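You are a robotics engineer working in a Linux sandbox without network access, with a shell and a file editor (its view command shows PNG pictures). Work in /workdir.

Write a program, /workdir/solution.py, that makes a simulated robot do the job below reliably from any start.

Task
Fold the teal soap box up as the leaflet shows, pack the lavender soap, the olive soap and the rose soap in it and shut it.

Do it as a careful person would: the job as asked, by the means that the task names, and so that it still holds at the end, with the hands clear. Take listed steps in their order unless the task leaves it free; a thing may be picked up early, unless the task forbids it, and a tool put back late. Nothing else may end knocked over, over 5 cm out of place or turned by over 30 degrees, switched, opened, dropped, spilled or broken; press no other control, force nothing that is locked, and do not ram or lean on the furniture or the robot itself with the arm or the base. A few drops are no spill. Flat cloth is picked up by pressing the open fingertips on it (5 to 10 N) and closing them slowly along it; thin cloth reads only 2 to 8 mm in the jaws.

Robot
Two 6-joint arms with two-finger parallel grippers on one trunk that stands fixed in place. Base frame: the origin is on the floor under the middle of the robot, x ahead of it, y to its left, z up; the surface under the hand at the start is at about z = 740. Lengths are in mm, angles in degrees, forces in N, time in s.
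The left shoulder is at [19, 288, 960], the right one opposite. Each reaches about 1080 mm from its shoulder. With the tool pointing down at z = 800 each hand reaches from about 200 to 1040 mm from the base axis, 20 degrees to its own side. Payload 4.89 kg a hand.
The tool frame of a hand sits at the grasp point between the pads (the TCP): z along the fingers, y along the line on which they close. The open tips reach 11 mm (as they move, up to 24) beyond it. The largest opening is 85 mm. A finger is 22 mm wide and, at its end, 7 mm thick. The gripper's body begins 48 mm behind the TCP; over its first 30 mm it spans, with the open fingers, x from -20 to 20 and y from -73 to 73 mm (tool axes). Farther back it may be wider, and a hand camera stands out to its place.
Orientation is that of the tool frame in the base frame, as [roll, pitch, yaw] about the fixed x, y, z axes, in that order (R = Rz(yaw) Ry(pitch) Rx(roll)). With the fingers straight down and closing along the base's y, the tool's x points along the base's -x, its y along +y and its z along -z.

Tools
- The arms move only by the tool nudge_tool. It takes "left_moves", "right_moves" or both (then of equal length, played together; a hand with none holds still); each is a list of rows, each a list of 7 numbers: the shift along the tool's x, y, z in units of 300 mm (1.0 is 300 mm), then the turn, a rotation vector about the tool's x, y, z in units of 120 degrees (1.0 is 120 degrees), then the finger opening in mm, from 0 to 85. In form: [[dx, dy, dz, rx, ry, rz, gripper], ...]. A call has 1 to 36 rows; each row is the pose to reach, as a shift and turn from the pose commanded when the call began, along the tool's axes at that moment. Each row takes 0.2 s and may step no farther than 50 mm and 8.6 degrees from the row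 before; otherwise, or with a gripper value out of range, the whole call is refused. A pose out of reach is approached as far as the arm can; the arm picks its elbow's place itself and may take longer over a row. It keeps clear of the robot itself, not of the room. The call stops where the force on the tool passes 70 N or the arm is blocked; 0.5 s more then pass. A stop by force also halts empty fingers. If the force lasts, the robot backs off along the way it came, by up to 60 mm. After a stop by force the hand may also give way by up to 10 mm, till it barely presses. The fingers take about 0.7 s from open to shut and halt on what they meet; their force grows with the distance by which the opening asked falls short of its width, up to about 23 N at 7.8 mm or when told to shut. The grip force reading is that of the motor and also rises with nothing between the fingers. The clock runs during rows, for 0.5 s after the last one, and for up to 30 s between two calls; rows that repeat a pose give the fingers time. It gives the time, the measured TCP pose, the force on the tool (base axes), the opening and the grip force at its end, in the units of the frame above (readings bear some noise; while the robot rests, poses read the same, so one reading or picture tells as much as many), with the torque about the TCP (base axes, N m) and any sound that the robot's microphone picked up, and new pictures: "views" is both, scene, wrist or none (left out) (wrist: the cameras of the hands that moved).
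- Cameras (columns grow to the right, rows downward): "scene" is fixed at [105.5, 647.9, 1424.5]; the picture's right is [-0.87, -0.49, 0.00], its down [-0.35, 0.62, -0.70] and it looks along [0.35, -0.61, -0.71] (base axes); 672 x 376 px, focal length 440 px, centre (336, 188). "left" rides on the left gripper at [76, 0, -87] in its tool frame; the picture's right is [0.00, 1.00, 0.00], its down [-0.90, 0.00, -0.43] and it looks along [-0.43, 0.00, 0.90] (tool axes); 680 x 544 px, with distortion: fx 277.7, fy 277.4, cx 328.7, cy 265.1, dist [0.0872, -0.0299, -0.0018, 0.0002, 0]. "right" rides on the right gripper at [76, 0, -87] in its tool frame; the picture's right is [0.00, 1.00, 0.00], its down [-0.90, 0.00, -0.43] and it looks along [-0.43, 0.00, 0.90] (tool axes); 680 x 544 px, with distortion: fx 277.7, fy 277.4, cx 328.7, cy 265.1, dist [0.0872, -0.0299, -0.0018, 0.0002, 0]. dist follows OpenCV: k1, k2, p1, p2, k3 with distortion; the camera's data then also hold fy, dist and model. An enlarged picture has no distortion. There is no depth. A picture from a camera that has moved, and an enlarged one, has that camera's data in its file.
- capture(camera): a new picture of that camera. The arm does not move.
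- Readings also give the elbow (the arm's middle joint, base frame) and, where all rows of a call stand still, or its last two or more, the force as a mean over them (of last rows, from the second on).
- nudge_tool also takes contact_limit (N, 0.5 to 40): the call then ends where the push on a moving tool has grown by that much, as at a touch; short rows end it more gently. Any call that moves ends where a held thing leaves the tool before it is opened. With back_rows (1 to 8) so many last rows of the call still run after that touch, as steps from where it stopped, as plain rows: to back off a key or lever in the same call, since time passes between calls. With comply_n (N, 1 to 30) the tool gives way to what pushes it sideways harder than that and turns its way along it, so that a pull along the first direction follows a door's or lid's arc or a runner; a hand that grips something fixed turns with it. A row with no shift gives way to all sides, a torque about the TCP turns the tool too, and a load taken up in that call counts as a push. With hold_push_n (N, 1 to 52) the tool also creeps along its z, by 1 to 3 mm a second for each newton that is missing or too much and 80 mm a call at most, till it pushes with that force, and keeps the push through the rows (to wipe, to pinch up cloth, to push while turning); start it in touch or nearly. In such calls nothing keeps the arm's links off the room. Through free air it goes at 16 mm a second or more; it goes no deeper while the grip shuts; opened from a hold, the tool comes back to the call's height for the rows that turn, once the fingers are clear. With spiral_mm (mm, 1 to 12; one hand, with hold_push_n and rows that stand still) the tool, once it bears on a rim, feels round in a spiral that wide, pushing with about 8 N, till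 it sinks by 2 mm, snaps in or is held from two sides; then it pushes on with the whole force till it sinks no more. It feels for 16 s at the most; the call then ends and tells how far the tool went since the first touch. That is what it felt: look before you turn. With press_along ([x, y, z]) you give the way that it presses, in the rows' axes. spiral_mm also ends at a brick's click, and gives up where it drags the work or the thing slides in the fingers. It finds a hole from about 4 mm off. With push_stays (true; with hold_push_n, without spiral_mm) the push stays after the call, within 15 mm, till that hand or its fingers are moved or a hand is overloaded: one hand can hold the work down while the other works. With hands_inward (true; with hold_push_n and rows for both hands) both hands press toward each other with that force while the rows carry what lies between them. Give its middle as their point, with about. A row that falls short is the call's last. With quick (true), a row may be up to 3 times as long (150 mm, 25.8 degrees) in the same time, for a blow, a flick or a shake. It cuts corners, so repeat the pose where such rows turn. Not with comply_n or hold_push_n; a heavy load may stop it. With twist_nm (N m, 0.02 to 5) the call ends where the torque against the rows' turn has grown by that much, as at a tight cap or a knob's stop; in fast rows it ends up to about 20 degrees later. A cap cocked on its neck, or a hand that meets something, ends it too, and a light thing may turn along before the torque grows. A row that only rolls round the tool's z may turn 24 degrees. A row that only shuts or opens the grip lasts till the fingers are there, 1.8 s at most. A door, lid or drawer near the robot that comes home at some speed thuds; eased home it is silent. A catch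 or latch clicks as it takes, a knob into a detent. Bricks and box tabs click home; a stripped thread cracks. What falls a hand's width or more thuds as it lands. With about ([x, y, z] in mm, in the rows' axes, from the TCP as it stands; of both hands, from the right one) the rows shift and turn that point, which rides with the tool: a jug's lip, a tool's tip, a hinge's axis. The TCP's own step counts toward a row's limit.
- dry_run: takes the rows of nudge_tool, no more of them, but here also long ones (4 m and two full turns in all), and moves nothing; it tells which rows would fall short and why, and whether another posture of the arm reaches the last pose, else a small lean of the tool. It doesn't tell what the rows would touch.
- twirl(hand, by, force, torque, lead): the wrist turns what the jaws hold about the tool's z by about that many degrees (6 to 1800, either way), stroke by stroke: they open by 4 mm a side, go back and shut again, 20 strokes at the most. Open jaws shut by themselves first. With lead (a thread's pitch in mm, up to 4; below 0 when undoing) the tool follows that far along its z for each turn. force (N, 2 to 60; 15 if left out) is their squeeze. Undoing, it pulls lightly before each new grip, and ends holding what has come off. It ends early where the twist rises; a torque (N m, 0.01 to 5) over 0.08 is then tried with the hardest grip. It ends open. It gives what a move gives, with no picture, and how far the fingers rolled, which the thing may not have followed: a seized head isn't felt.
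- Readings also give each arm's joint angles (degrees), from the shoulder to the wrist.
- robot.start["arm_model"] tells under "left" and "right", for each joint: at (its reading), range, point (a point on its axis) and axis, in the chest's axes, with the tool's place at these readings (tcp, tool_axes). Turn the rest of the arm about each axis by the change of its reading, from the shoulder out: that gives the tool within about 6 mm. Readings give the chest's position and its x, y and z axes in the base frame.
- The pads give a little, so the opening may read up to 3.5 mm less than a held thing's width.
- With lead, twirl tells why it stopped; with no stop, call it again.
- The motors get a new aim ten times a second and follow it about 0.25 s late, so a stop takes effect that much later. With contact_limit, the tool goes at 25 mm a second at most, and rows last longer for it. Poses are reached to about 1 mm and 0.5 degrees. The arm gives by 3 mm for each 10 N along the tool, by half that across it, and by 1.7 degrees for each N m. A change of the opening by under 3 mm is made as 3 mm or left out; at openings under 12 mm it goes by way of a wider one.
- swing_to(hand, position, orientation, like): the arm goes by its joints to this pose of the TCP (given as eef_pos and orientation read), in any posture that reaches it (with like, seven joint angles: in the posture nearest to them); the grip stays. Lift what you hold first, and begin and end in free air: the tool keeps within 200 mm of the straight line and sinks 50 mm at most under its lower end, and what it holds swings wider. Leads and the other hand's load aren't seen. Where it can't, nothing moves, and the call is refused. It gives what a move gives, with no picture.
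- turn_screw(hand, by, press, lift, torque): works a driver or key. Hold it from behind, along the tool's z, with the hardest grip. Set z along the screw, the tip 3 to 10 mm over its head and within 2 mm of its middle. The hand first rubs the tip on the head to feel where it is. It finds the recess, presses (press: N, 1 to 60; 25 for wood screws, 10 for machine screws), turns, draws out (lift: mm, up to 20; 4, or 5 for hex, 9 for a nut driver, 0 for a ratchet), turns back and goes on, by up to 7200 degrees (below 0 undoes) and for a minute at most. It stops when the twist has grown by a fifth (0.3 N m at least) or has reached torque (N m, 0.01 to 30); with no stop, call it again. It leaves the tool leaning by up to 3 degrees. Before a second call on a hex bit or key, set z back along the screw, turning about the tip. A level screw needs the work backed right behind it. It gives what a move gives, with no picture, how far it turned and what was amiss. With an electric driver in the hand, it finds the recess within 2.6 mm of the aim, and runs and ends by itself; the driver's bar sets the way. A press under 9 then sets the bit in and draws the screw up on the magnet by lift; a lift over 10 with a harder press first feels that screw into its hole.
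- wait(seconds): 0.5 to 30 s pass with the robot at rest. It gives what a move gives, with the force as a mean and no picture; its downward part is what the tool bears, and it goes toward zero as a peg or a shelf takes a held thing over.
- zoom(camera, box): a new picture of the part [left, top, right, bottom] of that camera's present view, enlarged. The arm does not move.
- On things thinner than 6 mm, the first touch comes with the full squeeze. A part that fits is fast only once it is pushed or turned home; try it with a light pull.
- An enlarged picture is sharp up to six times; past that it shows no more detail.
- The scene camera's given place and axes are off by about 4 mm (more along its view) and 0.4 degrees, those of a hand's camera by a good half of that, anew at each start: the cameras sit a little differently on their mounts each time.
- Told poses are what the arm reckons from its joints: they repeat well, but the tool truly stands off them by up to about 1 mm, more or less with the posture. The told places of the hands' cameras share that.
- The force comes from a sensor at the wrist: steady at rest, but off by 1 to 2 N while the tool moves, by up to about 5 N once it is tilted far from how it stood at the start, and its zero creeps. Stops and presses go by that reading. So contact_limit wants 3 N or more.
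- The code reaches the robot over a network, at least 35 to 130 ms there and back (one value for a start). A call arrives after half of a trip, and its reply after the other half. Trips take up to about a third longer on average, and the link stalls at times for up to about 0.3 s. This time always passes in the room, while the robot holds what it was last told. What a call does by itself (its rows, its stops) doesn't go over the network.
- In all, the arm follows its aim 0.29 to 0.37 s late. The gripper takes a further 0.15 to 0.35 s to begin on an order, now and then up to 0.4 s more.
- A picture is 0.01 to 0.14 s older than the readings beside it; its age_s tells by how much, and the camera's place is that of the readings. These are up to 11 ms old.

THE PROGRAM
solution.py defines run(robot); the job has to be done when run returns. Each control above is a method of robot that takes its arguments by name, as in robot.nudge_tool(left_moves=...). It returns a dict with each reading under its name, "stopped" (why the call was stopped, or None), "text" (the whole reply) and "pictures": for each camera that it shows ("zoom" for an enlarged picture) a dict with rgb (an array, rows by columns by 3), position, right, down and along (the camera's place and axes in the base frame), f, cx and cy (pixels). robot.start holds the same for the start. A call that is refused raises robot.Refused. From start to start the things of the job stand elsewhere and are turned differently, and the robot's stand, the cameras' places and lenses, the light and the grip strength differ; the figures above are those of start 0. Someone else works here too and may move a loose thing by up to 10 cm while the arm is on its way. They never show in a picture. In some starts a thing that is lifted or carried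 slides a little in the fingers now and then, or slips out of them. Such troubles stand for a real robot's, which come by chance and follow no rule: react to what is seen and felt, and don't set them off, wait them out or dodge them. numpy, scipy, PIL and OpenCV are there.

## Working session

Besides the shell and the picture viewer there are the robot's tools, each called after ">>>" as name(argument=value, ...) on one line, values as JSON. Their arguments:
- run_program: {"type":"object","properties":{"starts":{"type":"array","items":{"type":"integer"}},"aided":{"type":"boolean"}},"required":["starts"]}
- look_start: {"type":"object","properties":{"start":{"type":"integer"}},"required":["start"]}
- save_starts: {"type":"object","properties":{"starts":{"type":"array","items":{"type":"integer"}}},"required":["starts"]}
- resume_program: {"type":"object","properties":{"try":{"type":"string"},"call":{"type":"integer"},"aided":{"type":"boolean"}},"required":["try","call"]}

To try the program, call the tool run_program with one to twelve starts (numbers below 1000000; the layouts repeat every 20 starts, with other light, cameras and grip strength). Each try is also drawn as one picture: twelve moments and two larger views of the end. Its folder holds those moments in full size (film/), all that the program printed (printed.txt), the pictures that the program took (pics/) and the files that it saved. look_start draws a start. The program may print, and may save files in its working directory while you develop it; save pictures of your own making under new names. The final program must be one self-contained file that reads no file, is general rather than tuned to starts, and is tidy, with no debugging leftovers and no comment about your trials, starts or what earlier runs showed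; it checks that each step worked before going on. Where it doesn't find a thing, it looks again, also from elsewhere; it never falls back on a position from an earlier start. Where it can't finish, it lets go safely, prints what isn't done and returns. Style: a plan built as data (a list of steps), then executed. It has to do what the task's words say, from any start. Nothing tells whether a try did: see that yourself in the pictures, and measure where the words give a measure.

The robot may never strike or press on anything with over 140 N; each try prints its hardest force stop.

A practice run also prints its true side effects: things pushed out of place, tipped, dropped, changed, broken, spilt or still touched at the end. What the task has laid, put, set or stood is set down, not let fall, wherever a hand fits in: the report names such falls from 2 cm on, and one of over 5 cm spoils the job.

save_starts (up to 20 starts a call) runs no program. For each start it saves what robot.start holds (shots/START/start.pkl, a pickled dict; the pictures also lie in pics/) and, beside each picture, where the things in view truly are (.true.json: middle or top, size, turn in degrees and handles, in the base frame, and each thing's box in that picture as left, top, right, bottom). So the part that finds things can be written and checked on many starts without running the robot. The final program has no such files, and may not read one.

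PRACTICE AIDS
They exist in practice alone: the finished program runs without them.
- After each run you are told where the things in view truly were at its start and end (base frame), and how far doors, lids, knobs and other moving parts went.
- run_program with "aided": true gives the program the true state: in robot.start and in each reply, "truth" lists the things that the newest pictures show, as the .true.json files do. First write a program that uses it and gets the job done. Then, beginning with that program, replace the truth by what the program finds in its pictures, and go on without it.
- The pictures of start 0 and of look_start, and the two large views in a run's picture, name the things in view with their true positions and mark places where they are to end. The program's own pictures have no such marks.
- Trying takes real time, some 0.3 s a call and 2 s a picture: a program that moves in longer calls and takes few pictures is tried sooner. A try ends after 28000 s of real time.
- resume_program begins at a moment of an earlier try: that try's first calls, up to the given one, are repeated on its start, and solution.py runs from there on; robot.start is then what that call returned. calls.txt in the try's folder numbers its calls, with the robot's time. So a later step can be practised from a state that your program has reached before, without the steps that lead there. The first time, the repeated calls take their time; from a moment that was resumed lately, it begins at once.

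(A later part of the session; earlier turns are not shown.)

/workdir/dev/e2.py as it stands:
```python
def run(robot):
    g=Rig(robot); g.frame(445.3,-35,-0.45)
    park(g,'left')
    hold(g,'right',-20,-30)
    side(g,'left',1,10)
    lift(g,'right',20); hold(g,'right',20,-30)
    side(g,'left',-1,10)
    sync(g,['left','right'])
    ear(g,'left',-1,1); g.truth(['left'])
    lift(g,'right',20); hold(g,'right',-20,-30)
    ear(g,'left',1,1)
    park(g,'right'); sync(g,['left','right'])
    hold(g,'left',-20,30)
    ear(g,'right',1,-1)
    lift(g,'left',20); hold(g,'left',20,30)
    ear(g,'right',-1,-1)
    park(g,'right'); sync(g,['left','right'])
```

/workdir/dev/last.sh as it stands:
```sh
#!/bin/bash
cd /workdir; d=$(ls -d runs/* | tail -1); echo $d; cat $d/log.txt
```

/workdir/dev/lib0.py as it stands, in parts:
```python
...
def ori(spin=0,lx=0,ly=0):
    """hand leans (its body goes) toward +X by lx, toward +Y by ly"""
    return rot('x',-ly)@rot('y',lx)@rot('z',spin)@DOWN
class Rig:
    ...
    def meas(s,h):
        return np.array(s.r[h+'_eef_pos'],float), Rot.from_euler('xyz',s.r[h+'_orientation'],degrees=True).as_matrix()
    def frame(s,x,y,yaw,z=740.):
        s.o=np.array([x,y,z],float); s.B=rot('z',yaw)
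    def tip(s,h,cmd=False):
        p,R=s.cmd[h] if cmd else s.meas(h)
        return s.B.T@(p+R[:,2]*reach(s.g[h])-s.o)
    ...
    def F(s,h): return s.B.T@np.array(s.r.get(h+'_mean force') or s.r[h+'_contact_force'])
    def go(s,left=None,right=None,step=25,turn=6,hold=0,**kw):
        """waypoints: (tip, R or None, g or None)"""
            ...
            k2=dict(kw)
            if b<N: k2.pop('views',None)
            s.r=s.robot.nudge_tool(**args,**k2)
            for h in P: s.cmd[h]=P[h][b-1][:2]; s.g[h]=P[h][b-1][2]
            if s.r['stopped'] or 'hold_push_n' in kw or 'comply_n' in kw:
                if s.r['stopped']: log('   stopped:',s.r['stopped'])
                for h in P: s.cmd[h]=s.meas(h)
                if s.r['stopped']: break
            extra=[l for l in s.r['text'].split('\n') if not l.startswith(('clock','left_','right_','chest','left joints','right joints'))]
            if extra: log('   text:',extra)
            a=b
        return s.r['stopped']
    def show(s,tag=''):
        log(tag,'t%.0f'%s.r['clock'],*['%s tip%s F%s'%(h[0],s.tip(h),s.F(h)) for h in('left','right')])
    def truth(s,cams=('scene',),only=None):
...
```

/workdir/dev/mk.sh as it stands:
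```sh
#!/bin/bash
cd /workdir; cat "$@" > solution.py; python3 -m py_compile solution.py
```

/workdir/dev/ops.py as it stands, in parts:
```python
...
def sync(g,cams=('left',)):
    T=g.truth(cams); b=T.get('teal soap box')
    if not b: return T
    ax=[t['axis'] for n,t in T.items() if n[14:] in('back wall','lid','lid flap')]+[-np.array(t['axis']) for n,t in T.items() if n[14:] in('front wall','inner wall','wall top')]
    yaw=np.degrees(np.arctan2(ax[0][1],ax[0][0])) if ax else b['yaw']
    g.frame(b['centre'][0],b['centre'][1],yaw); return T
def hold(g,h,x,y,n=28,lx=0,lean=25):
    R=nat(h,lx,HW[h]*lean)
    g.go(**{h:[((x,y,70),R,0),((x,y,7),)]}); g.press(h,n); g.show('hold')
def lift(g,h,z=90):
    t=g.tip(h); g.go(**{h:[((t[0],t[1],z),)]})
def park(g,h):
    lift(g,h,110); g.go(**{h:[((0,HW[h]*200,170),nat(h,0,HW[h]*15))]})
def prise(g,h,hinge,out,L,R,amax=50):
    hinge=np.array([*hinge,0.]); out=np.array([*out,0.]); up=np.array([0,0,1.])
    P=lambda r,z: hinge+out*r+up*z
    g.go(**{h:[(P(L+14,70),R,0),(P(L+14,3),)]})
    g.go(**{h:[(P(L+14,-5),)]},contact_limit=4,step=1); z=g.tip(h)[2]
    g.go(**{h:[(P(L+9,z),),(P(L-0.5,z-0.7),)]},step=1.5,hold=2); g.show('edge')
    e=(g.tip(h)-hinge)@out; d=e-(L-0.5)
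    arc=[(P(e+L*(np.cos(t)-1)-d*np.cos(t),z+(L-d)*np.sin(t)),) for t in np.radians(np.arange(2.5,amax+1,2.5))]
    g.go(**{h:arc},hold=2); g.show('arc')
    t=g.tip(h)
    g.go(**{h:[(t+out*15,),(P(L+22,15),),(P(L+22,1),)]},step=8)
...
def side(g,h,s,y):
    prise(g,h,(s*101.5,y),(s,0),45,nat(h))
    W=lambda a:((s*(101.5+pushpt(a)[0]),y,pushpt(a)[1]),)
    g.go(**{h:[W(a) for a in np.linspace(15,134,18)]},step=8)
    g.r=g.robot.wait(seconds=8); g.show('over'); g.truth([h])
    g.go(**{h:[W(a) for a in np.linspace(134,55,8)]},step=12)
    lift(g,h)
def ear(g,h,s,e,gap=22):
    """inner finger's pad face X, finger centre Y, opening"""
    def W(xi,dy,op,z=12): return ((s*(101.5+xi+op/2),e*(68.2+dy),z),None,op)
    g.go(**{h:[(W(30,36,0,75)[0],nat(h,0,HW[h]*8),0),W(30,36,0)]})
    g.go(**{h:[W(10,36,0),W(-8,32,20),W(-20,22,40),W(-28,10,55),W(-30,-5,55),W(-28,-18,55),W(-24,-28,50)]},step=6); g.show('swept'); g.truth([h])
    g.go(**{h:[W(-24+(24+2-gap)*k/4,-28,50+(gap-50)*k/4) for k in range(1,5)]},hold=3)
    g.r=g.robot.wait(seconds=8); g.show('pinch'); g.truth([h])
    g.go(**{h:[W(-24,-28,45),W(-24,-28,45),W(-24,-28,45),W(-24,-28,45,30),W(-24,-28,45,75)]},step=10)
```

```bash
cd /workdir
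python3 - <<'E'
s=open('dev/ops.py').read()
s=s.replace('''    t=g.tip(h); g.go(**{h:[((t[0],t[1],z),)]})
''','''    t=g.tip(h); g.go(**{h:[((t[0],t[1],z),)]},hold=1)
    if np.linalg.norm(g.meas(h)[0]-g.cmd[h][0])>1.3: g.cmd[h]=(g.meas(h)[0],g.cmd[h][1])
''')
s=s.replace("g.go(**{h:[W(-24,-28,45),W(-24,-28,45),W(-24,-28,45),W(-24,-28,45,30),W(-24,-28,45,75)]},step=10)",
"g.go(**{h:[W(-24,-26,34),W(-30,-15,42),W(-32,0,48),W(-32,15,50),W(-30,30,50),W(-30,30,50,75)]},step=8)")
s=s.replace("g.show('swept'); g.truth([h])","g.show('swept')").replace("g.show('pinch'); g.truth([h])","g.show('pinch')").replace("g.show('over'); g.truth([h])","g.show('over')")
s+='''
def front(g,h):
    prise(g,h,(0,-71.5),(0,-1),95.5,ori(0,0,0),amax=40); g.truth(['left','right'])
'''
open('dev/ops.py','w').write(s)
s=open('dev/lib0.py').read()
s=s.replace("'right joints'))]","'right joints','stops so far'))]")
open('dev/lib0.py','w').write(s)
s=open('dev/e2.py').read().replace("lift(g,'right',20)","lift(g,'right',30)").replace("lift(g,'left',20)","lift(g,'left',30)").replace("    park(g,'right'); sync(g,['left','right'])\n","    park(g,'right'); sync(g,['left'])\n")
s+='''    lift(g,'left',30); hold(g,'left',0,40)
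    sync(g,['left','right'])
    front(g,'right')
'''
open('dev/e2.py','w').write(s)
E
dev/mk.sh dev/lib0.py dev/ops.py dev/e2.py
```

```text
(no output)
```

>>> run_program(starts=[10], aided=true)

```text
start 10: the program ran to its end; ended at 228 s after 74 calls; force stops 0; side effects: wr gift box is still touched; picture: runs/013_start10/film.png
truly, at the start (base frame, mm): teal soap box middle [445.0, -35.0, 741.0], turned 0.0 degrees; lavender soap middle [360.0, -290.0, 749.0], turned 50.0 degrees; teal soap box inside top [445.0, -33.0, 743.0], turned 0.0 degrees; olive soap middle [611.0, -320.0, 749.0], turned 108.0 degrees; rose soap middle [611.0, -222.0, 749.0], turned -158.0 degrees; teal soap box right back ear middle [570.0, 58.0, 741.0], turned to 0.0 degrees (shut 90.0, open 0.0); box leaflet middle [745.0, 173.0, 873.0], turned -97.0 degrees; teal soap box right lid wing middle [561.0, 151.0, 741.0], turned to 0.0 degrees (shut 90.0, open 0.0); teal soap box right side middle [570.0, -36.0, 741.0], turned to 0.0 degrees (shut 90.0, open 0.0); teal soap box back wall middle [446.0, 60.0, 741.0], turned to -0.0 degrees (shut 90.0, open 0.0); teal soap box lid middle [447.0, 149.0, 741.0], turned to -0.0 degrees (shut 90.0, open 0.0); teal soap box lid flap middle [448.0, 233.0, 741.0], turned to 0.0 degrees (shut 90.0, open 0.0); teal soap box right front ear middle [569.0, -132.0, 741.0], turned to -0.0 degrees (shut 90.0, open 0.0); teal soap box front wall middle [445.0, -129.0, 741.0], turned to -0.0 degrees (shut 90.0, open 0.0); teal soap box left back ear middle [322.0, 60.0, 741.0], turned to 0.0 degrees (shut 90.0, open 0.0); teal soap box left lid wing middle [333.0, 152.0, 741.0], turned to 0.0 degrees (shut 90.0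, open 0.0)
truly, at the end (base frame, mm): teal soap box middle [450.0, -35.0, 741.0], turned -1.0 degrees; lavender soap middle [360.0, -290.0, 749.0], turned 50.0 degrees; olive soap middle [611.0, -320.0, 749.0], turned 108.0 degrees; rose soap middle [611.0, -222.0, 749.0], turned -158.0 degrees; teal soap box inner wall middle [447.0, -180.0, 744.0], turned to -1.1 degrees (shut 90.0, open 0.0); teal soap box back wall middle [453.0, 59.0, 742.0], turned to 0.0 degrees (shut 90.0, open 0.0); teal soap box wall top middle [447.0, -155.0, 744.0], turned to -1.5 degrees (shut 90.0, open 0.0); teal soap box right back ear middle [534.0, 31.0, 769.0], turned to 89.8 degrees (shut 90.0, open 0.0); teal soap box left back ear middle [370.0, 35.0, 769.0], turned to 91.2 degrees (shut 90.0, open 0.0); teal soap box front wall middle [448.0, -129.0, 743.0], turned to 2.9 degrees (shut 90.0, open 0.0); teal soap box right side middle [557.0, -38.0, 764.0], turned to 77.0 degrees (shut 90.0, open 0.0); teal soap box left side middle [343.0, -32.0, 763.0], turned to 75.8 degrees (shut 90.0, open 0.0); teal soap box lid middle [455.0, 148.0, 742.0], turned to -0.0 degrees (shut 90.0, open 0.0); teal soap box left front ear middle [369.0, -100.0, 770.0], turned to 91.8 degrees (shut 90.0, open 0.0); teal soap box right front ear middle [527.0, -105.0, 770.0], turned to 90.9 degrees (shut 90.0, open 0.0); teal soap box left lid wing middle [341.0, 154.0, 742.0], turned to 0.0 degrees (shut 90.0, open 0.0)
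truly, parts that move: teal soap box right back ear turns from 90 (shut) to 0 (open) degrees: 0 at the start, 0 to 153.4 on the way, 89.8 at the end; teal soap box right lid wing turns from 90 (shut) to 0 (open) degrees: 0 at the start, 0 to 0 on the way, 0 at the end; teal soap box right side turns from 90 (shut) to 0 (open) degrees: 0 at the start, 0 to 131.5 on the way, 77 at the end; teal soap box back wall turns from 90 (shut) to 0 (open) degrees: -0 at the start, -0 to -0 on the way, 0 at the end; teal soap box lid turns from 90 (shut) to 0 (open) degrees: -0 at the start, -0 to -0 on the way, -0 at the end; teal soap box lid flap turns from 90 (shut) to 0 (open) degrees: 0 at the start, 0 to 0 on the way, 0 at the end; teal soap box right front ear turns from 90 (shut) to 0 (open) degrees: -0 at the start, -0 to 154.4 on the way, 90.9 at the end; teal soap box front wall turns from 90 (shut) to 0 (open) degrees: -0 at the start, -0 to 2.9 on the way, 2.9 at the end
```

```bash
cd /workdir; dev/last.sh | grep -v 'changed by as much' | sed 's/  */ /g' | tail -9; tail -14 $(ls -d runs/* | tail -1)/calls.txt | paste -s
```

```text
hold t178 l tip[19.8 29.3 6.9] F[-5. 1.5 24.1] r tip[ 96.2 -98.2 75.7] F[-1.1 0.3 -0.9]
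swept t186 l tip[20.2 29.2 6.9] F[-4.4 1.2 27.4] r tip[-103. -40.8 11.9] F[-0.2 0.2 -0.3]
pinch t197 l tip[20.5 29.3 6.7] F[-3.9 1.1 27.1] r tip[-92.7 -40.8 12. ] F[-1. 0.4 -0.8]
 {'rbe': 89.9, 'rs': 77.0, 'lbe': 91.2, 'rfe': 91.0, 'ls': 75.8, 'lfe': 91.8} ([450.0, -36.0, 741.0], -1.0, 0)
hold t210 l tip[-0.1 40.3 6.8] F[-4.5 1.4 24.5] r tip[ -0.7 -198.6 170.9] F[-0.7 0.4 -0.9]
 {'rbe': 89.8, 'lbe': 91.2, 'rs': 77.0, 'ls': 75.8, 'lfe': 91.8, 'rfe': 90.9} ([449.0, -35.0, 741.0], -1.0, 0)
edge t220 l tip[ 1.5 39.6 6.8] F[-4. 2.5 28.1] r tip[ 0.1 -171.3 -0.1] F[ -1.8 -15. 2.9]
arc t225 l tip[ 1.8 40. 6.8] F[-3.5 3.4 28.1] r tip[ -0. -145.8 58.1] F[-0.6 0.4 -0.9]
 {'iw': -1.1, 'wt': -1.5, 'rbe': 89.8, 'lbe': 91.2, 'fw': 2.9, 'rs': 77.0, 'ls': 75.8, 'lfe': 91.8, 'rfe': 90.9} ([450.0, -35.0, 741.0], -1.0, 0)
61 204.7 s nudge_tool	62 204.7 s capture	63 205.9 s nudge_tool	64 207.9 s nudge_tool	65 210.4 s nudge_tool	66 210.5 s capture	67 210.6 s capture	68 215.2 s nudge_tool	69 217.1 s nudge_tool	70 220.4 s nudge_tool	71 224.8 s nudge_tool	72 227.8 s nudge_tool	73 227.9 s capture	74 227.9 s capture
```

```bash
cd /workdir
python3 - <<'E'
s=open('dev/ops.py').read()
s=s.replace("def prise(g,h,hinge,out,L,R,amax=50):","def prise(g,h,hinge,out,L,R,amax=50,N=12,probe=()):")
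s=s.replace('''    g.go(**{h:[(P(L+9,z),),(P(L-0.5,z-0.7),)]},step=1.5,hold=2); g.show('edge')
    e=(g.tip(h)-hinge)@out; d=e-(L-0.5)
''','''    r=L+4
    g.go(**{h:[(P(L+9,z),),(P(r,z-0.7),)]},step=1.5,hold=2)
    for k in range(6):
        f=g.F(h)@out
        if f>N-1.5: break
        r-=min(2.5,max(0.6,(N-f)/2.6)); g.go(**{h:[(P(r,z-0.7),)]},step=1.5,hold=2)
    g.show('edge')
    e=(g.tip(h)-hinge)@out; d=e-r
''')
s=s.replace('''    g.go(**{h:arc},hold=2); g.show('arc')
''','''    a=0
    for b in probe:
        g.go(**{h:arc[a:b]},hold=2); g.show('arc'); g.truth([h],('fw','wt','iw')); a=b
    g.go(**{h:arc[a:]},hold=2); g.show('arc')
''')
open('dev/ops.py','w').write(s)
E
cat > dev/e3.py <<'E'
def run(robot):
    g=Rig(robot); g.frame(449.5,-35.3,-1)
    h='right'
    prise(g,h,(0,-71.5),(0,-1),95.5,ori(0,0,0),amax=45,N=8,probe=(2,4,7,11,15)); g.truth(['right'],('fw','wt','iw'))
E
dev/mk.sh dev/lib0.py dev/ops.py dev/e3.py
```

```text
(no output)
```

>>> resume_program(try="013_start10", call=65, aided=true)

```text
start 10: the program ran to its end; ended at 235 s after 17 calls; force stops 0; side effects: wr gift box is still touched; picture: runs/014_start10/film.png
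truly, at the start (base frame, mm): teal soap box middle [445.0, -35.0, 741.0], turned 0.0 degrees; lavender soap middle [360.0, -290.0, 749.0], turned 50.0 degrees; teal soap box inside top [445.0, -33.0, 743.0], turned 0.0 degrees; olive soap middle [611.0, -320.0, 749.0], turned 108.0 degrees; rose soap middle [611.0, -222.0, 749.0], turned -158.0 degrees; teal soap box right back ear middle [570.0, 58.0, 741.0], turned to 0.0 degrees (shut 90.0, open 0.0); box leaflet middle [745.0, 173.0, 873.0], turned -97.0 degrees; teal soap box right lid wing middle [561.0, 151.0, 741.0], turned to 0.0 degrees (shut 90.0, open 0.0); teal soap box right side middle [570.0, -36.0, 741.0], turned to 0.0 degrees (shut 90.0, open 0.0); teal soap box back wall middle [446.0, 60.0, 741.0], turned to -0.0 degrees (shut 90.0, open 0.0); teal soap box lid middle [447.0, 149.0, 741.0], turned to -0.0 degrees (shut 90.0, open 0.0); teal soap box lid flap middle [448.0, 233.0, 741.0], turned to 0.0 degrees (shut 90.0, open 0.0); teal soap box right front ear middle [569.0, -132.0, 741.0], turned to -0.0 degrees (shut 90.0, open 0.0); teal soap box front wall middle [445.0, -129.0, 741.0], turned to -0.0 degrees (shut 90.0, open 0.0); teal soap box left back ear middle [322.0, 60.0, 741.0], turned to 0.0 degrees (shut 90.0, open 0.0); teal soap box left lid wing middle [333.0, 152.0, 741.0], turned to 0.0 degrees (shut 90.0, open 0.0)
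truly, at the end (base frame, mm): teal soap box middle [450.0, -35.0, 741.0], turned -2.0 degrees; lavender soap middle [360.0, -290.0, 749.0], turned 50.0 degrees; teal soap box inside top [450.0, -34.0, 743.0], turned -2.0 degrees; olive soap middle [611.0, -320.0, 749.0], turned 108.0 degrees; rose soap middle [611.0, -222.0, 749.0], turned -158.0 degrees; teal soap box inner wall middle [446.0, -181.0, 742.0], turned to -0.1 degrees (shut 90.0, open 0.0); teal soap box back wall middle [453.0, 59.0, 742.0], turned to 0.0 degrees (shut 90.0, open 0.0); teal soap box wall top middle [447.0, -156.0, 742.0], turned to -0.1 degrees (shut 90.0, open 0.0); teal soap box right back ear middle [534.0, 31.0, 769.0], turned to 89.8 degrees (shut 90.0, open 0.0); teal soap box left back ear middle [370.0, 34.0, 769.0], turned to 91.2 degrees (shut 90.0, open 0.0); teal soap box front wall middle [448.0, -130.0, 742.0], turned to 0.4 degrees (shut 90.0, open 0.0); teal soap box right side middle [557.0, -38.0, 764.0], turned to 77.0 degrees (shut 90.0, open 0.0); teal soap box left side middle [343.0, -33.0, 763.0], turned to 75.8 degrees (shut 90.0, open 0.0); teal soap box lid middle [455.0, 148.0, 742.0], turned to -0.0 degrees (shut 90.0, open 0.0); teal soap box left front ear middle [369.0, -101.0, 770.0], turned to 91.8 degrees (shut 90.0, open 0.0); teal soap box right front ear middle [527.0, -105.0, 770.0], turned to 90.9 degrees (shut 90.0, open 0.0)
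truly, parts that move: teal soap box right back ear turns from 90 (shut) to 0 (open) degrees: 0 at the start, 0 to 153.4 on the way, 89.8 at the end; teal soap box right lid wing turns from 90 (shut) to 0 (open) degrees: 0 at the start, 0 to 0 on the way, 0 at the end; teal soap box right side turns from 90 (shut) to 0 (open) degrees: 0 at the start, 0 to 131.5 on the way, 77 at the end; teal soap box back wall turns from 90 (shut) to 0 (open) degrees: -0 at the start, -0 to -0 on the way, 0 at the end; teal soap box lid turns from 90 (shut) to 0 (open) degrees: -0 at the start, -0 to -0 on the way, -0 at the end; teal soap box lid flap turns from 90 (shut) to 0 (open) degrees: 0 at the start, 0 to 0 on the way, 0 at the end; teal soap box right front ear turns from 90 (shut) to 0 (open) degrees: -0 at the start, -0 to 154.4 on the way, 90.9 at the end; teal soap box front wall turns from 90 (shut) to 0 (open) degrees: -0 at the start, -0 to 10.4 on the way, 0.4 at the end
```

```bash
cd /workdir; dev/last.sh | grep -v 'changed by as much' | sed 's/  */ /g; s/l tip[^r]*r tip/r/'
```

```text
runs/014_start10
edge t221 r[ 0.8 -172.2 -0.3] F[-1.5 -8.2 2.1]
arc t222 r[ 0.6 -171.5 7.2] F[ 0.1 -7. -0.4]
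 {'iw': 1.6, 'wt': 1.9, 'fw': 2.8} ([450.0, -35.0, 741.0], -1.0, 0)
arc t224 r[ 0.8 -170.5 15.5] F[-0.3 -5.8 -0.3]
 {'iw': 3.5, 'wt': 4.1, 'fw': 5.9} ([450.0, -35.0, 741.0], -1.0, 0)
arc t226 r[ 0.4 -167.3 26.9] F[ 0.4 -4.6 -0.9]
 {'iw': 6.1, 'wt': 7.0, 'fw': 10.4} ([450.0, -35.0, 741.0], -1.0, 0)
arc t228 r[ 0.7 -159.4 42.3] F[-0.8 0.2 -0.9]
 {'iw': -0.1, 'wt': -0.1, 'fw': 0.4} ([450.0, -35.0, 741.0], -1.0, 0)
arc t230 r[ -0.1 -150.7 56.6] F[-0.9 0.5 -1.1]
 {'iw': -0.1, 'wt': -0.1, 'fw': 0.4} ([450.0, -35.0, 741.0], -1.0, 0)
arc t232 r[ 0.7 -142.8 65.8] F[-1. 0.7 -0.5]
 {'iw': -0.1, 'wt': -0.1, 'fw': 0.4} ([450.0, -35.0, 741.0], -2.0, 0)
```

```bash
cd /workdir; cat > dev/ops2.py <<'E'
def e2(a): return np.array([np.cos(np.radians(a)),np.sin(np.radians(a))])
def chain_end(a,w,i): return 45*e2(a)+6.6*e2(a+w)+44*e2(a+w+i)
def prise_front(g,h,N=8):
    R=ori(0,0,0); out=np.array([0,-1.,0]); L=95.5
    P=lambda r,z: np.array([0,-71.5-r,z])
    g.go(**{h:[(P(L+14,70),R,0),(P(L+14,3),)]})
    g.go(**{h:[(P(L+14,-5),)]},contact_limit=4,step=1); z=g.tip(h)[2]
    r=L+4
    g.go(**{h:[(P(L+9,z),),(P(r,z-0.7),)]},step=1.5,hold=2)
    for k in range(6):
        f=g.F(h)@out
        if f>N-1.5: break
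        r-=min(2.5,max(0.6,(N-f)/2.6)); g.go(**{h:[(P(r,z-0.7),)]},step=1.5,hold=2)
    g.show('edge')
    e=-g.tip(h)[1]-71.5; d0=e-r; arc=[]
    for a in [1,2,3.5,5,6.5,8,9.5,11,13,15,17,19,21,24,27,30,33,36,39,42]:
        m=min(a,11); d=d0+2.5*m/11
        q=chain_end(a,.75*m,.65*m)-d*e2(a+1.0*m)+[e-95.6,z]
        arc.append((P(*q),))
    a=0
    for b in (4,8,13,20):
        g.go(**{h:arc[a:b]},hold=2); g.show('arc'); g.truth([h],('fw','wt','iw')); a=b
    t=g.tip(h)
    g.go(**{h:[(t+out*20,),(P(L+22,35),),(P(L+22,3),)]},step=8)
E
cat > dev/e3.py <<'E'
def run(robot):
    g=Rig(robot); g.frame(449.5,-35.3,-1)
    h='right'
    prise_front(g,h); g.truth(['right'],('fw','wt','iw'))
    def W(a):
        q=chain_end(a,6,6)
        return ((0,-71.5-q[0]-13,max(2,q[1]-20)),)
    only=('fw','wt','iw','rs','ls','rfe','lfe')
    g.go(right=[W(a) for a in np.linspace(12,60,14)],hold=2); g.show('60'); g.truth(['left','right'],only)
    g.go(right=[W(a) for a in np.linspace(60,88,8)],hold=2); g.show('88'); g.truth(['left','right'],only)
    for y,z in [(-62,76),(-52,72),(-44,66),(-38,58),(-35,49),(-35,40)]:
        g.go(right=[((0,y-6,z),)],hold=3,step=4); g.show('%d %d'%(y,z)); g.truth(['left'],only)
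E
dev/mk.sh dev/lib0.py dev/ops.py dev/ops2.py dev/e3.py
```

```text
(no output)
```

>>> resume_program(try="013_start10", call=65, aided=true)

```text
start 10: the program ran to its end; ended at 253 s after 32 calls; force stops 0; side effects: wr gift box is still touched; picture: runs/015_start10/film.png
truly, at the start (base frame, mm): teal soap box middle [445.0, -35.0, 741.0], turned 0.0 degrees; lavender soap middle [360.0, -290.0, 749.0], turned 50.0 degrees; teal soap box inside top [445.0, -33.0, 743.0], turned 0.0 degrees; olive soap middle [611.0, -320.0, 749.0], turned 108.0 degrees; rose soap middle [611.0, -222.0, 749.0], turned -158.0 degrees; teal soap box right back ear middle [570.0, 58.0, 741.0], turned to 0.0 degrees (shut 90.0, open 0.0); box leaflet middle [745.0, 173.0, 873.0], turned -97.0 degrees; teal soap box right lid wing middle [561.0, 151.0, 741.0], turned to 0.0 degrees (shut 90.0, open 0.0); teal soap box right side middle [570.0, -36.0, 741.0], turned to 0.0 degrees (shut 90.0, open 0.0); teal soap box back wall middle [446.0, 60.0, 741.0], turned to -0.0 degrees (shut 90.0, open 0.0); teal soap box lid middle [447.0, 149.0, 741.0], turned to -0.0 degrees (shut 90.0, open 0.0); teal soap box lid flap middle [448.0, 233.0, 741.0], turned to 0.0 degrees (shut 90.0, open 0.0); teal soap box right front ear middle [569.0, -132.0, 741.0], turned to -0.0 degrees (shut 90.0, open 0.0); teal soap box front wall middle [445.0, -129.0, 741.0], turned to -0.0 degrees (shut 90.0, open 0.0); teal soap box left back ear middle [322.0, 60.0, 741.0], turned to 0.0 degrees (shut 90.0, open 0.0); teal soap box left lid wing middle [333.0, 152.0, 741.0], turned to 0.0 degrees (shut 90.0, open 0.0)
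truly, at the end (base frame, mm): teal soap box middle [451.0, -35.0, 741.0], turned -2.0 degrees; lavender soap middle [360.0, -290.0, 749.0], turned 50.0 degrees; teal soap box inside top [451.0, -34.0, 743.0], turned -2.0 degrees; olive soap middle [611.0, -320.0, 749.0], turned 108.0 degrees; rose soap middle [611.0, -222.0, 749.0], turned -158.0 degrees; teal soap box back wall middle [453.0, 59.0, 741.0], turned to 0.0 degrees (shut 90.0, open 0.0); teal soap box front wall middle [448.0, -130.0, 742.0], turned to 2.2 degrees (shut 90.0, open 0.0); teal soap box right back ear middle [534.0, 31.0, 769.0], turned to 89.8 degrees (shut 90.0, open 0.0); teal soap box left back ear middle [370.0, 35.0, 769.0], turned to 91.2 degrees (shut 90.0, open 0.0); teal soap box left front ear middle [369.0, -100.0, 770.0], turned to 91.8 degrees (shut 90.0, open 0.0); teal soap box right front ear middle [527.0, -105.0, 770.0], turned to 90.9 degrees (shut 90.0, open 0.0); teal soap box wall top middle [447.0, -155.0, 743.0], turned to -1.5 degrees (shut 90.0, open 0.0); teal soap box right side middle [557.0, -38.0, 764.0], turned to 77.0 degrees (shut 90.0, open 0.0); teal soap box left side middle [344.0, -32.0, 763.0], turned to 75.8 degrees (shut 90.0, open 0.0); teal soap box inner wall middle [447.0, -181.0, 743.0], turned to -1.1 degrees (shut 90.0, open 0.0); teal soap box lid middle [456.0, 148.0, 742.0], turned to -0.0 degrees (shut 90.0, open 0.0)
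truly, parts that move: teal soap box right back ear turns from 90 (shut) to 0 (open) degrees: 0 at the start, 0 to 89.8 on the way, 89.8 at the end; teal soap box right lid wing turns from 90 (shut) to 0 (open) degrees: 0 at the start, 0 to 0 on the way, 0 at the end; teal soap box right side turns from 90 (shut) to 0 (open) degrees: 0 at the start, 0 to 77 on the way, 77 at the end; teal soap box back wall turns from 90 (shut) to 0 (open) degrees: -0 at the start, -0 to -0 on the way, 0 at the end; teal soap box lid turns from 90 (shut) to 0 (open) degrees: -0 at the start, -0 to -0 on the way, -0 at the end; teal soap box lid flap turns from 90 (shut) to 0 (open) degrees: 0 at the start, 0 to 0 on the way, 0 at the end; teal soap box right front ear turns from 90 (shut) to 0 (open) degrees: -0 at the start, -0 to 90.9 on the way, 90.9 at the end; teal soap box front wall turns from 90 (shut) to 0 (open) degrees: -0 at the start, -0 to 14.7 on the way, 2.2 at the end
```

```bash
cd /workdir; dev/last.sh | grep -v 'changed by as much' | sed 's/  */ /g; s/l tip[^r]*r tip/r/'
```

```text
runs/015_start10
edge t221 r[ 0.5 -172.2 -0.4] F[-1.3 -7.5 1.9]
arc t223 r[ 0.1 -170.5 12.9] F[ 1.3 -8.3 -0.1]
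 {'iw': 3.5, 'wt': 4.0, 'fw': 4.2} ([450.0, -35.0, 741.0], -1.0, 0)
arc t225 r[ 0.3 -165.4 28.5] F[ -1.3 -10.1 1.1]
 {'iw': 9.7, 'wt': 10.5, 'fw': 8.2} ([450.0, -35.0, 741.0], -1.0, 0)
arc t227 r[ 0.1 -158.5 42.7] F[ 0.4 -7.7 1. ]
 {'iw': 12.7, 'wt': 14.0, 'fw': 14.7} ([450.0, -35.0, 741.0], -1.0, 0)
arc t230 r[ 0.2 -135.2 68.2] F[-0.6 0.3 -1.1]
 {'iw': -1.1, 'wt': -1.5, 'fw': 2.2} ([450.0, -35.0, 741.0], -1.0, 0)
 {'iw': -1.1, 'wt': -1.5, 'fw': 2.2} ([450.0, -35.0, 741.0], -2.0, 0)
60 t238 r[ 0.4 -123.1 66.7] F[-0.5 0.4 -0.3]
 {'wt': -1.5, 'iw': -1.1, 'fw': 2.2, 'rfe': 90.9, 'lfe': 91.8, 'rs': 77.0, 'ls': 75.8} ([450.0, -35.0, 741.0], -2.0, 0)
88 t240 r[ 0.3 -77.6 74.7] F[-0.6 0.4 -0.6]
 {'fw': 2.2, 'wt': -1.5, 'lfe': 91.8, 'rfe': 90.9, 'iw': -1.1, 'rs': 77.0, 'ls': 75.8} ([451.0, -35.0, 741.0], -2.0, 0)
-62 76 t243 r[ 0.5 -68.3 75.7] F[-0.9 0.3 -1.3]
 {'fw': 2.2, 'lfe': 91.8, 'rfe': 90.9, 'wt': -1.5, 'rs': 77.0, 'ls': 75.8, 'iw': -1.1} ([451.0, -35.0, 741.0], -2.0, 0)
-52 72 t245 r[ 0.7 -57.8 72.4] F[-1. 0.1 -0.9]
 {'fw': 2.2, 'lfe': 91.8, 'rfe': 90.9, 'wt': -1.5, 'rs': 77.0, 'ls': 75.8, 'iw': -1.1} ([451.0, -35.0, 741.0], -2.0, 0)
-44 66 t247 r[ 0.6 -49.8 66.1] F[-0.5 0.6 -0.6]
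 {'fw': 2.2, 'lfe': 91.8, 'rfe': 90.9, 'wt': -1.5, 'rs': 77.0, 'ls': 75.8, 'iw': -1.1} ([451.0, -35.0, 741.0], -2.0, 0)
-38 58 t249 r[ 0.4 -44.3 57.9] F[-0.6 0.8 -0.8]
 {'fw': 2.2, 'lfe': 91.8, 'rfe': 90.9, 'wt': -1.5, 'rs': 77.0, 'ls': 75.8, 'iw': -1.1} ([451.0, -35.0, 741.0], -2.0, 0)
-35 49 t251 r[ 1.1 -41.1 48.9] F[-1.2 0.1 -0. ]
 {'fw': 2.2, 'lfe': 91.8, 'rfe': 90.9, 'wt': -1.5, 'rs': 77.0, 'ls': 75.8, 'iw': -1.1} ([451.0, -35.0, 741.0], -2.0, 0)
-35 40 t253 r[ 0.2 -41. 40.3] F[-0.9 0.6 -0.4]
 {'fw': 2.2, 'lfe': 91.8, 'rfe': 90.9, 'wt': -1.5, 'rs': 77.0, 'ls': 75.8, 'iw': -1.1} ([451.0, -35.0, 741.0], -2.0, 0)
```

```bash
cd /workdir
cat > dev/e3.py <<'E'
def run(robot):
    g=Rig(robot); g.frame(449.5,-35.3,-1)
    h='right'
    prise(g,h,(0,-119),(0,-1),48,ori(0,0,0),amax=45,N=14,probe=(4,10)); T=g.truth(['right'],('fw','wt','iw'))
    if T['teal soap box wall top']['now']<5: return
    def W(a):
        q=chain_end(a,22,8)
        return ((0,-71.5-q[0]-12,max(2,q[1]-20)),)
    only=('fw','wt','iw','rs','ls','rfe','lfe')
    for a,b in((0,20),(20,40),(40,60),(60,85)):
        g.go(right=[W(x) for x in np.linspace(a,b,7)],hold=2); g.show('%d'%b); g.truth(['right'],only)
    for y,z in [(-52,72),(-44,66),(-38,58),(-35,49),(-35,40)]:
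        g.go(right=[((0,y-6,z),)],hold=3,step=4); g.show('%d %d'%(y,z)); g.truth(['left'],only)
E
dev/mk.sh dev/lib0.py dev/ops.py dev/ops2.py dev/e3.py
```

```text
(no output)
```

>>> resume_program(try="013_start10", call=65, aided=true)

```text
start 10: the program ran to its end; ended at 253 s after 30 calls; force stops 0; side effects: wr gift box is still touched; picture: runs/016_start10/film.png
truly, at the start (base frame, mm): teal soap box middle [445.0, -35.0, 741.0], turned 0.0 degrees; lavender soap middle [360.0, -290.0, 749.0], turned 50.0 degrees; teal soap box inside top [445.0, -33.0, 743.0], turned 0.0 degrees; olive soap middle [611.0, -320.0, 749.0], turned 108.0 degrees; rose soap middle [611.0, -222.0, 749.0], turned -158.0 degrees; teal soap box right back ear middle [570.0, 58.0, 741.0], turned to 0.0 degrees (shut 90.0, open 0.0); box leaflet middle [745.0, 173.0, 873.0], turned -97.0 degrees; teal soap box right lid wing middle [561.0, 151.0, 741.0], turned to 0.0 degrees (shut 90.0, open 0.0); teal soap box right side middle [570.0, -36.0, 741.0], turned to 0.0 degrees (shut 90.0, open 0.0); teal soap box back wall middle [446.0, 60.0, 741.0], turned to -0.0 degrees (shut 90.0, open 0.0); teal soap box lid middle [447.0, 149.0, 741.0], turned to -0.0 degrees (shut 90.0, open 0.0); teal soap box lid flap middle [448.0, 233.0, 741.0], turned to 0.0 degrees (shut 90.0, open 0.0); teal soap box right front ear middle [569.0, -132.0, 741.0], turned to -0.0 degrees (shut 90.0, open 0.0); teal soap box front wall middle [445.0, -129.0, 741.0], turned to -0.0 degrees (shut 90.0, open 0.0); teal soap box left back ear middle [322.0, 60.0, 741.0], turned to 0.0 degrees (shut 90.0, open 0.0); teal soap box left lid wing middle [333.0, 152.0,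 741.0], turned to 0.0 degrees (shut 90.0, open 0.0)
truly, at the end (base frame, mm): teal soap box middle [451.0, -35.0, 741.0], turned -2.0 degrees; lavender soap middle [360.0, -290.0, 749.0], turned 50.0 degrees; teal soap box inside top [451.0, -33.0, 743.0], turned -2.0 degrees; olive soap middle [611.0, -320.0, 749.0], turned 108.0 degrees; rose soap middle [611.0, -222.0, 749.0], turned -158.0 degrees; teal soap box back wall middle [453.0, 59.0, 741.0], turned to 0.0 degrees (shut 90.0, open 0.0); teal soap box front wall middle [448.0, -129.0, 741.0], turned to -0.0 degrees (shut 90.0, open 0.0); teal soap box right back ear middle [534.0, 31.0, 769.0], turned to 89.8 degrees (shut 90.0, open 0.0); teal soap box left back ear middle [370.0, 35.0, 769.0], turned to 91.2 degrees (shut 90.0, open 0.0); teal soap box left front ear middle [370.0, -100.0, 770.0], turned to 91.8 degrees (shut 90.0, open 0.0); teal soap box right front ear middle [528.0, -105.0, 770.0], turned to 90.9 degrees (shut 90.0, open 0.0); teal soap box wall top middle [447.0, -155.0, 742.0], turned to 9.2 degrees (shut 90.0, open 0.0); teal soap box right side middle [557.0, -38.0, 764.0], turned to 77.0 degrees (shut 90.0, open 0.0); teal soap box left side middle [344.0, -32.0, 763.0], turned to 75.8 degrees (shut 90.0, open 0.0); teal soap box inner wall middle [447.0, -180.0, 746.0], turned to 0.8 degrees (shut 90.0, open 0.0); teal soap box lid middle [456.0, 148.0, 741.0], turned to -0.0 degrees (shut 90.0, open 0.0)
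truly, parts that move: teal soap box right back ear turns from 90 (shut) to 0 (open) degrees: 0 at the start, 0 to 89.8 on the way, 89.8 at the end; teal soap box right lid wing turns from 90 (shut) to 0 (open) degrees: 0 at the start, 0 to 0 on the way, 0 at the end; teal soap box right side turns from 90 (shut) to 0 (open) degrees: 0 at the start, 0 to 77 on the way, 77 at the end; teal soap box back wall turns from 90 (shut) to 0 (open) degrees: -0 at the start, -0 to -0 on the way, 0 at the end; teal soap box lid turns from 90 (shut) to 0 (open) degrees: -0 at the start, -0 to -0 on the way, -0 at the end; teal soap box lid flap turns from 90 (shut) to 0 (open) degrees: 0 at the start, 0 to 0 on the way, 0 at the end; teal soap box right front ear turns from 90 (shut) to 0 (open) degrees: -0 at the start, -0 to 90.9 on the way, 90.9 at the end; teal soap box front wall turns from 90 (shut) to 0 (open) degrees: -0 at the start, -0 to 5.3 on the way, -0 at the end
```

```bash
cd /workdir; dev/last.sh | grep -v 'changed by as much' | sed 's/  */ /g; s/l tip[^r]*r tip/r/'
```

```text
runs/016_start10
edge t222 r[ 1. -171.3 -0.2] F[ -0.3 -14. 2.4]
arc t225 r[ 0.9 -170.4 6.8] F[ -0.4 -13.2 0.2]
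 {'iw': 2.8, 'wt': 2.9, 'fw': 1.5} ([450.0, -35.0, 741.0], -1.0, 0)
arc t227 r[ 0.8 -167.4 18.1] F[ 0.6 -12.8 1. ]
 {'iw': 7.8, 'wt': 8.1, 'fw': 3.7} ([450.0, -35.0, 741.0], -1.0, 0)
arc t230 r[ 0.8 -158.3 31.4] F[ 0.1 -11.9 3.5]
 {'iw': 1.5, 'wt': 8.8, 'fw': 0.0} ([450.0, -34.0, 741.0], -2.0, 0)
20 t235 r[ 0.8 -160.8 34.6] F[-0.7 -7.8 2.3]
 {'iw': 14.3, 'wt': 27.7, 'fw': 5.3, 'rs': 77.0, 'ls': 75.8, 'rfe': 90.9, 'lfe': 91.8} ([450.0, -34.0, 741.0], -2.0, 0)
40 t238 r[ 0.8 -136.4 56.2] F[-1. 0.6 -1.2]
 {'iw': 0.8, 'wt': 9.2, 'fw': -0.0, 'rfe': 90.9, 'lfe': 91.8, 'rs': 77.0, 'ls': 75.8} ([451.0, -34.0, 741.0], -2.0, 0)
60 t240 r[ 0.3 -106.4 69.6] F[-0.4 0.2 -0.6]
 {'wt': 9.2, 'fw': -0.0, 'iw': 0.8, 'rfe': 90.9, 'lfe': 91.8, 'rs': 77.0, 'ls': 75.8} ([451.0, -35.0, 741.0], -2.0, 0)
85 t243 r[ 0.3 -66.8 71.3] F[-0.6 0.6 -0.6]
 {'fw': -0.0, 'lfe': 91.8, 'rfe': 90.9, 'wt': 9.2, 'rs': 77.0, 'ls': 75.8, 'iw': 0.8} ([451.0, -35.0, 741.0], -2.0, 0)
-52 72 t245 r[ 0.6 -57.9 72.2] F[-0.7 0.3 -0.2]
 {'fw': -0.0, 'lfe': 91.8, 'rfe': 90.9, 'wt': 9.2, 'rs': 77.0, 'ls': 75.8, 'iw': 0.8} ([451.0, -35.0, 741.0], -2.0, 0)
-44 66 t247 r[ 0.4 -49.9 65.8] F[-0.4 -0. -0.1]
 {'fw': -0.0, 'lfe': 91.8, 'rfe': 90.9, 'wt': 9.2, 'rs': 77.0, 'ls': 75.8, 'iw': 0.8} ([451.0, -35.0, 741.0], -2.0, 0)
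-38 58 t249 r[ 0.2 -44. 58.3] F[-0.7 0.4 -0.3]
 {'fw': -0.0, 'lfe': 91.8, 'rfe': 90.9, 'wt': 9.2, 'rs': 77.0, 'ls': 75.8, 'iw': 0.8} ([451.0, -35.0, 741.0], -2.0, 0)
-35 49 t251 r[ 0.4 -40.5 49.1] F[-1. 0.5 -0.3]
 {'fw': -0.0, 'lfe': 91.8, 'rfe': 90.9, 'wt': 9.2, 'rs': 77.0, 'ls': 75.8, 'iw': 0.8} ([451.0, -35.0, 741.0], -2.0, 0)
-35 40 t253 r[ -0.1 -40.7 40.4] F[-0.5 0.7 -0.2]
 {'fw': -0.0, 'lfe': 91.8, 'rfe': 90.9, 'wt': 9.2, 'rs': 77.0, 'ls': 75.8, 'iw': 0.8} ([451.0, -35.0, 741.0], -2.0, 0)
```

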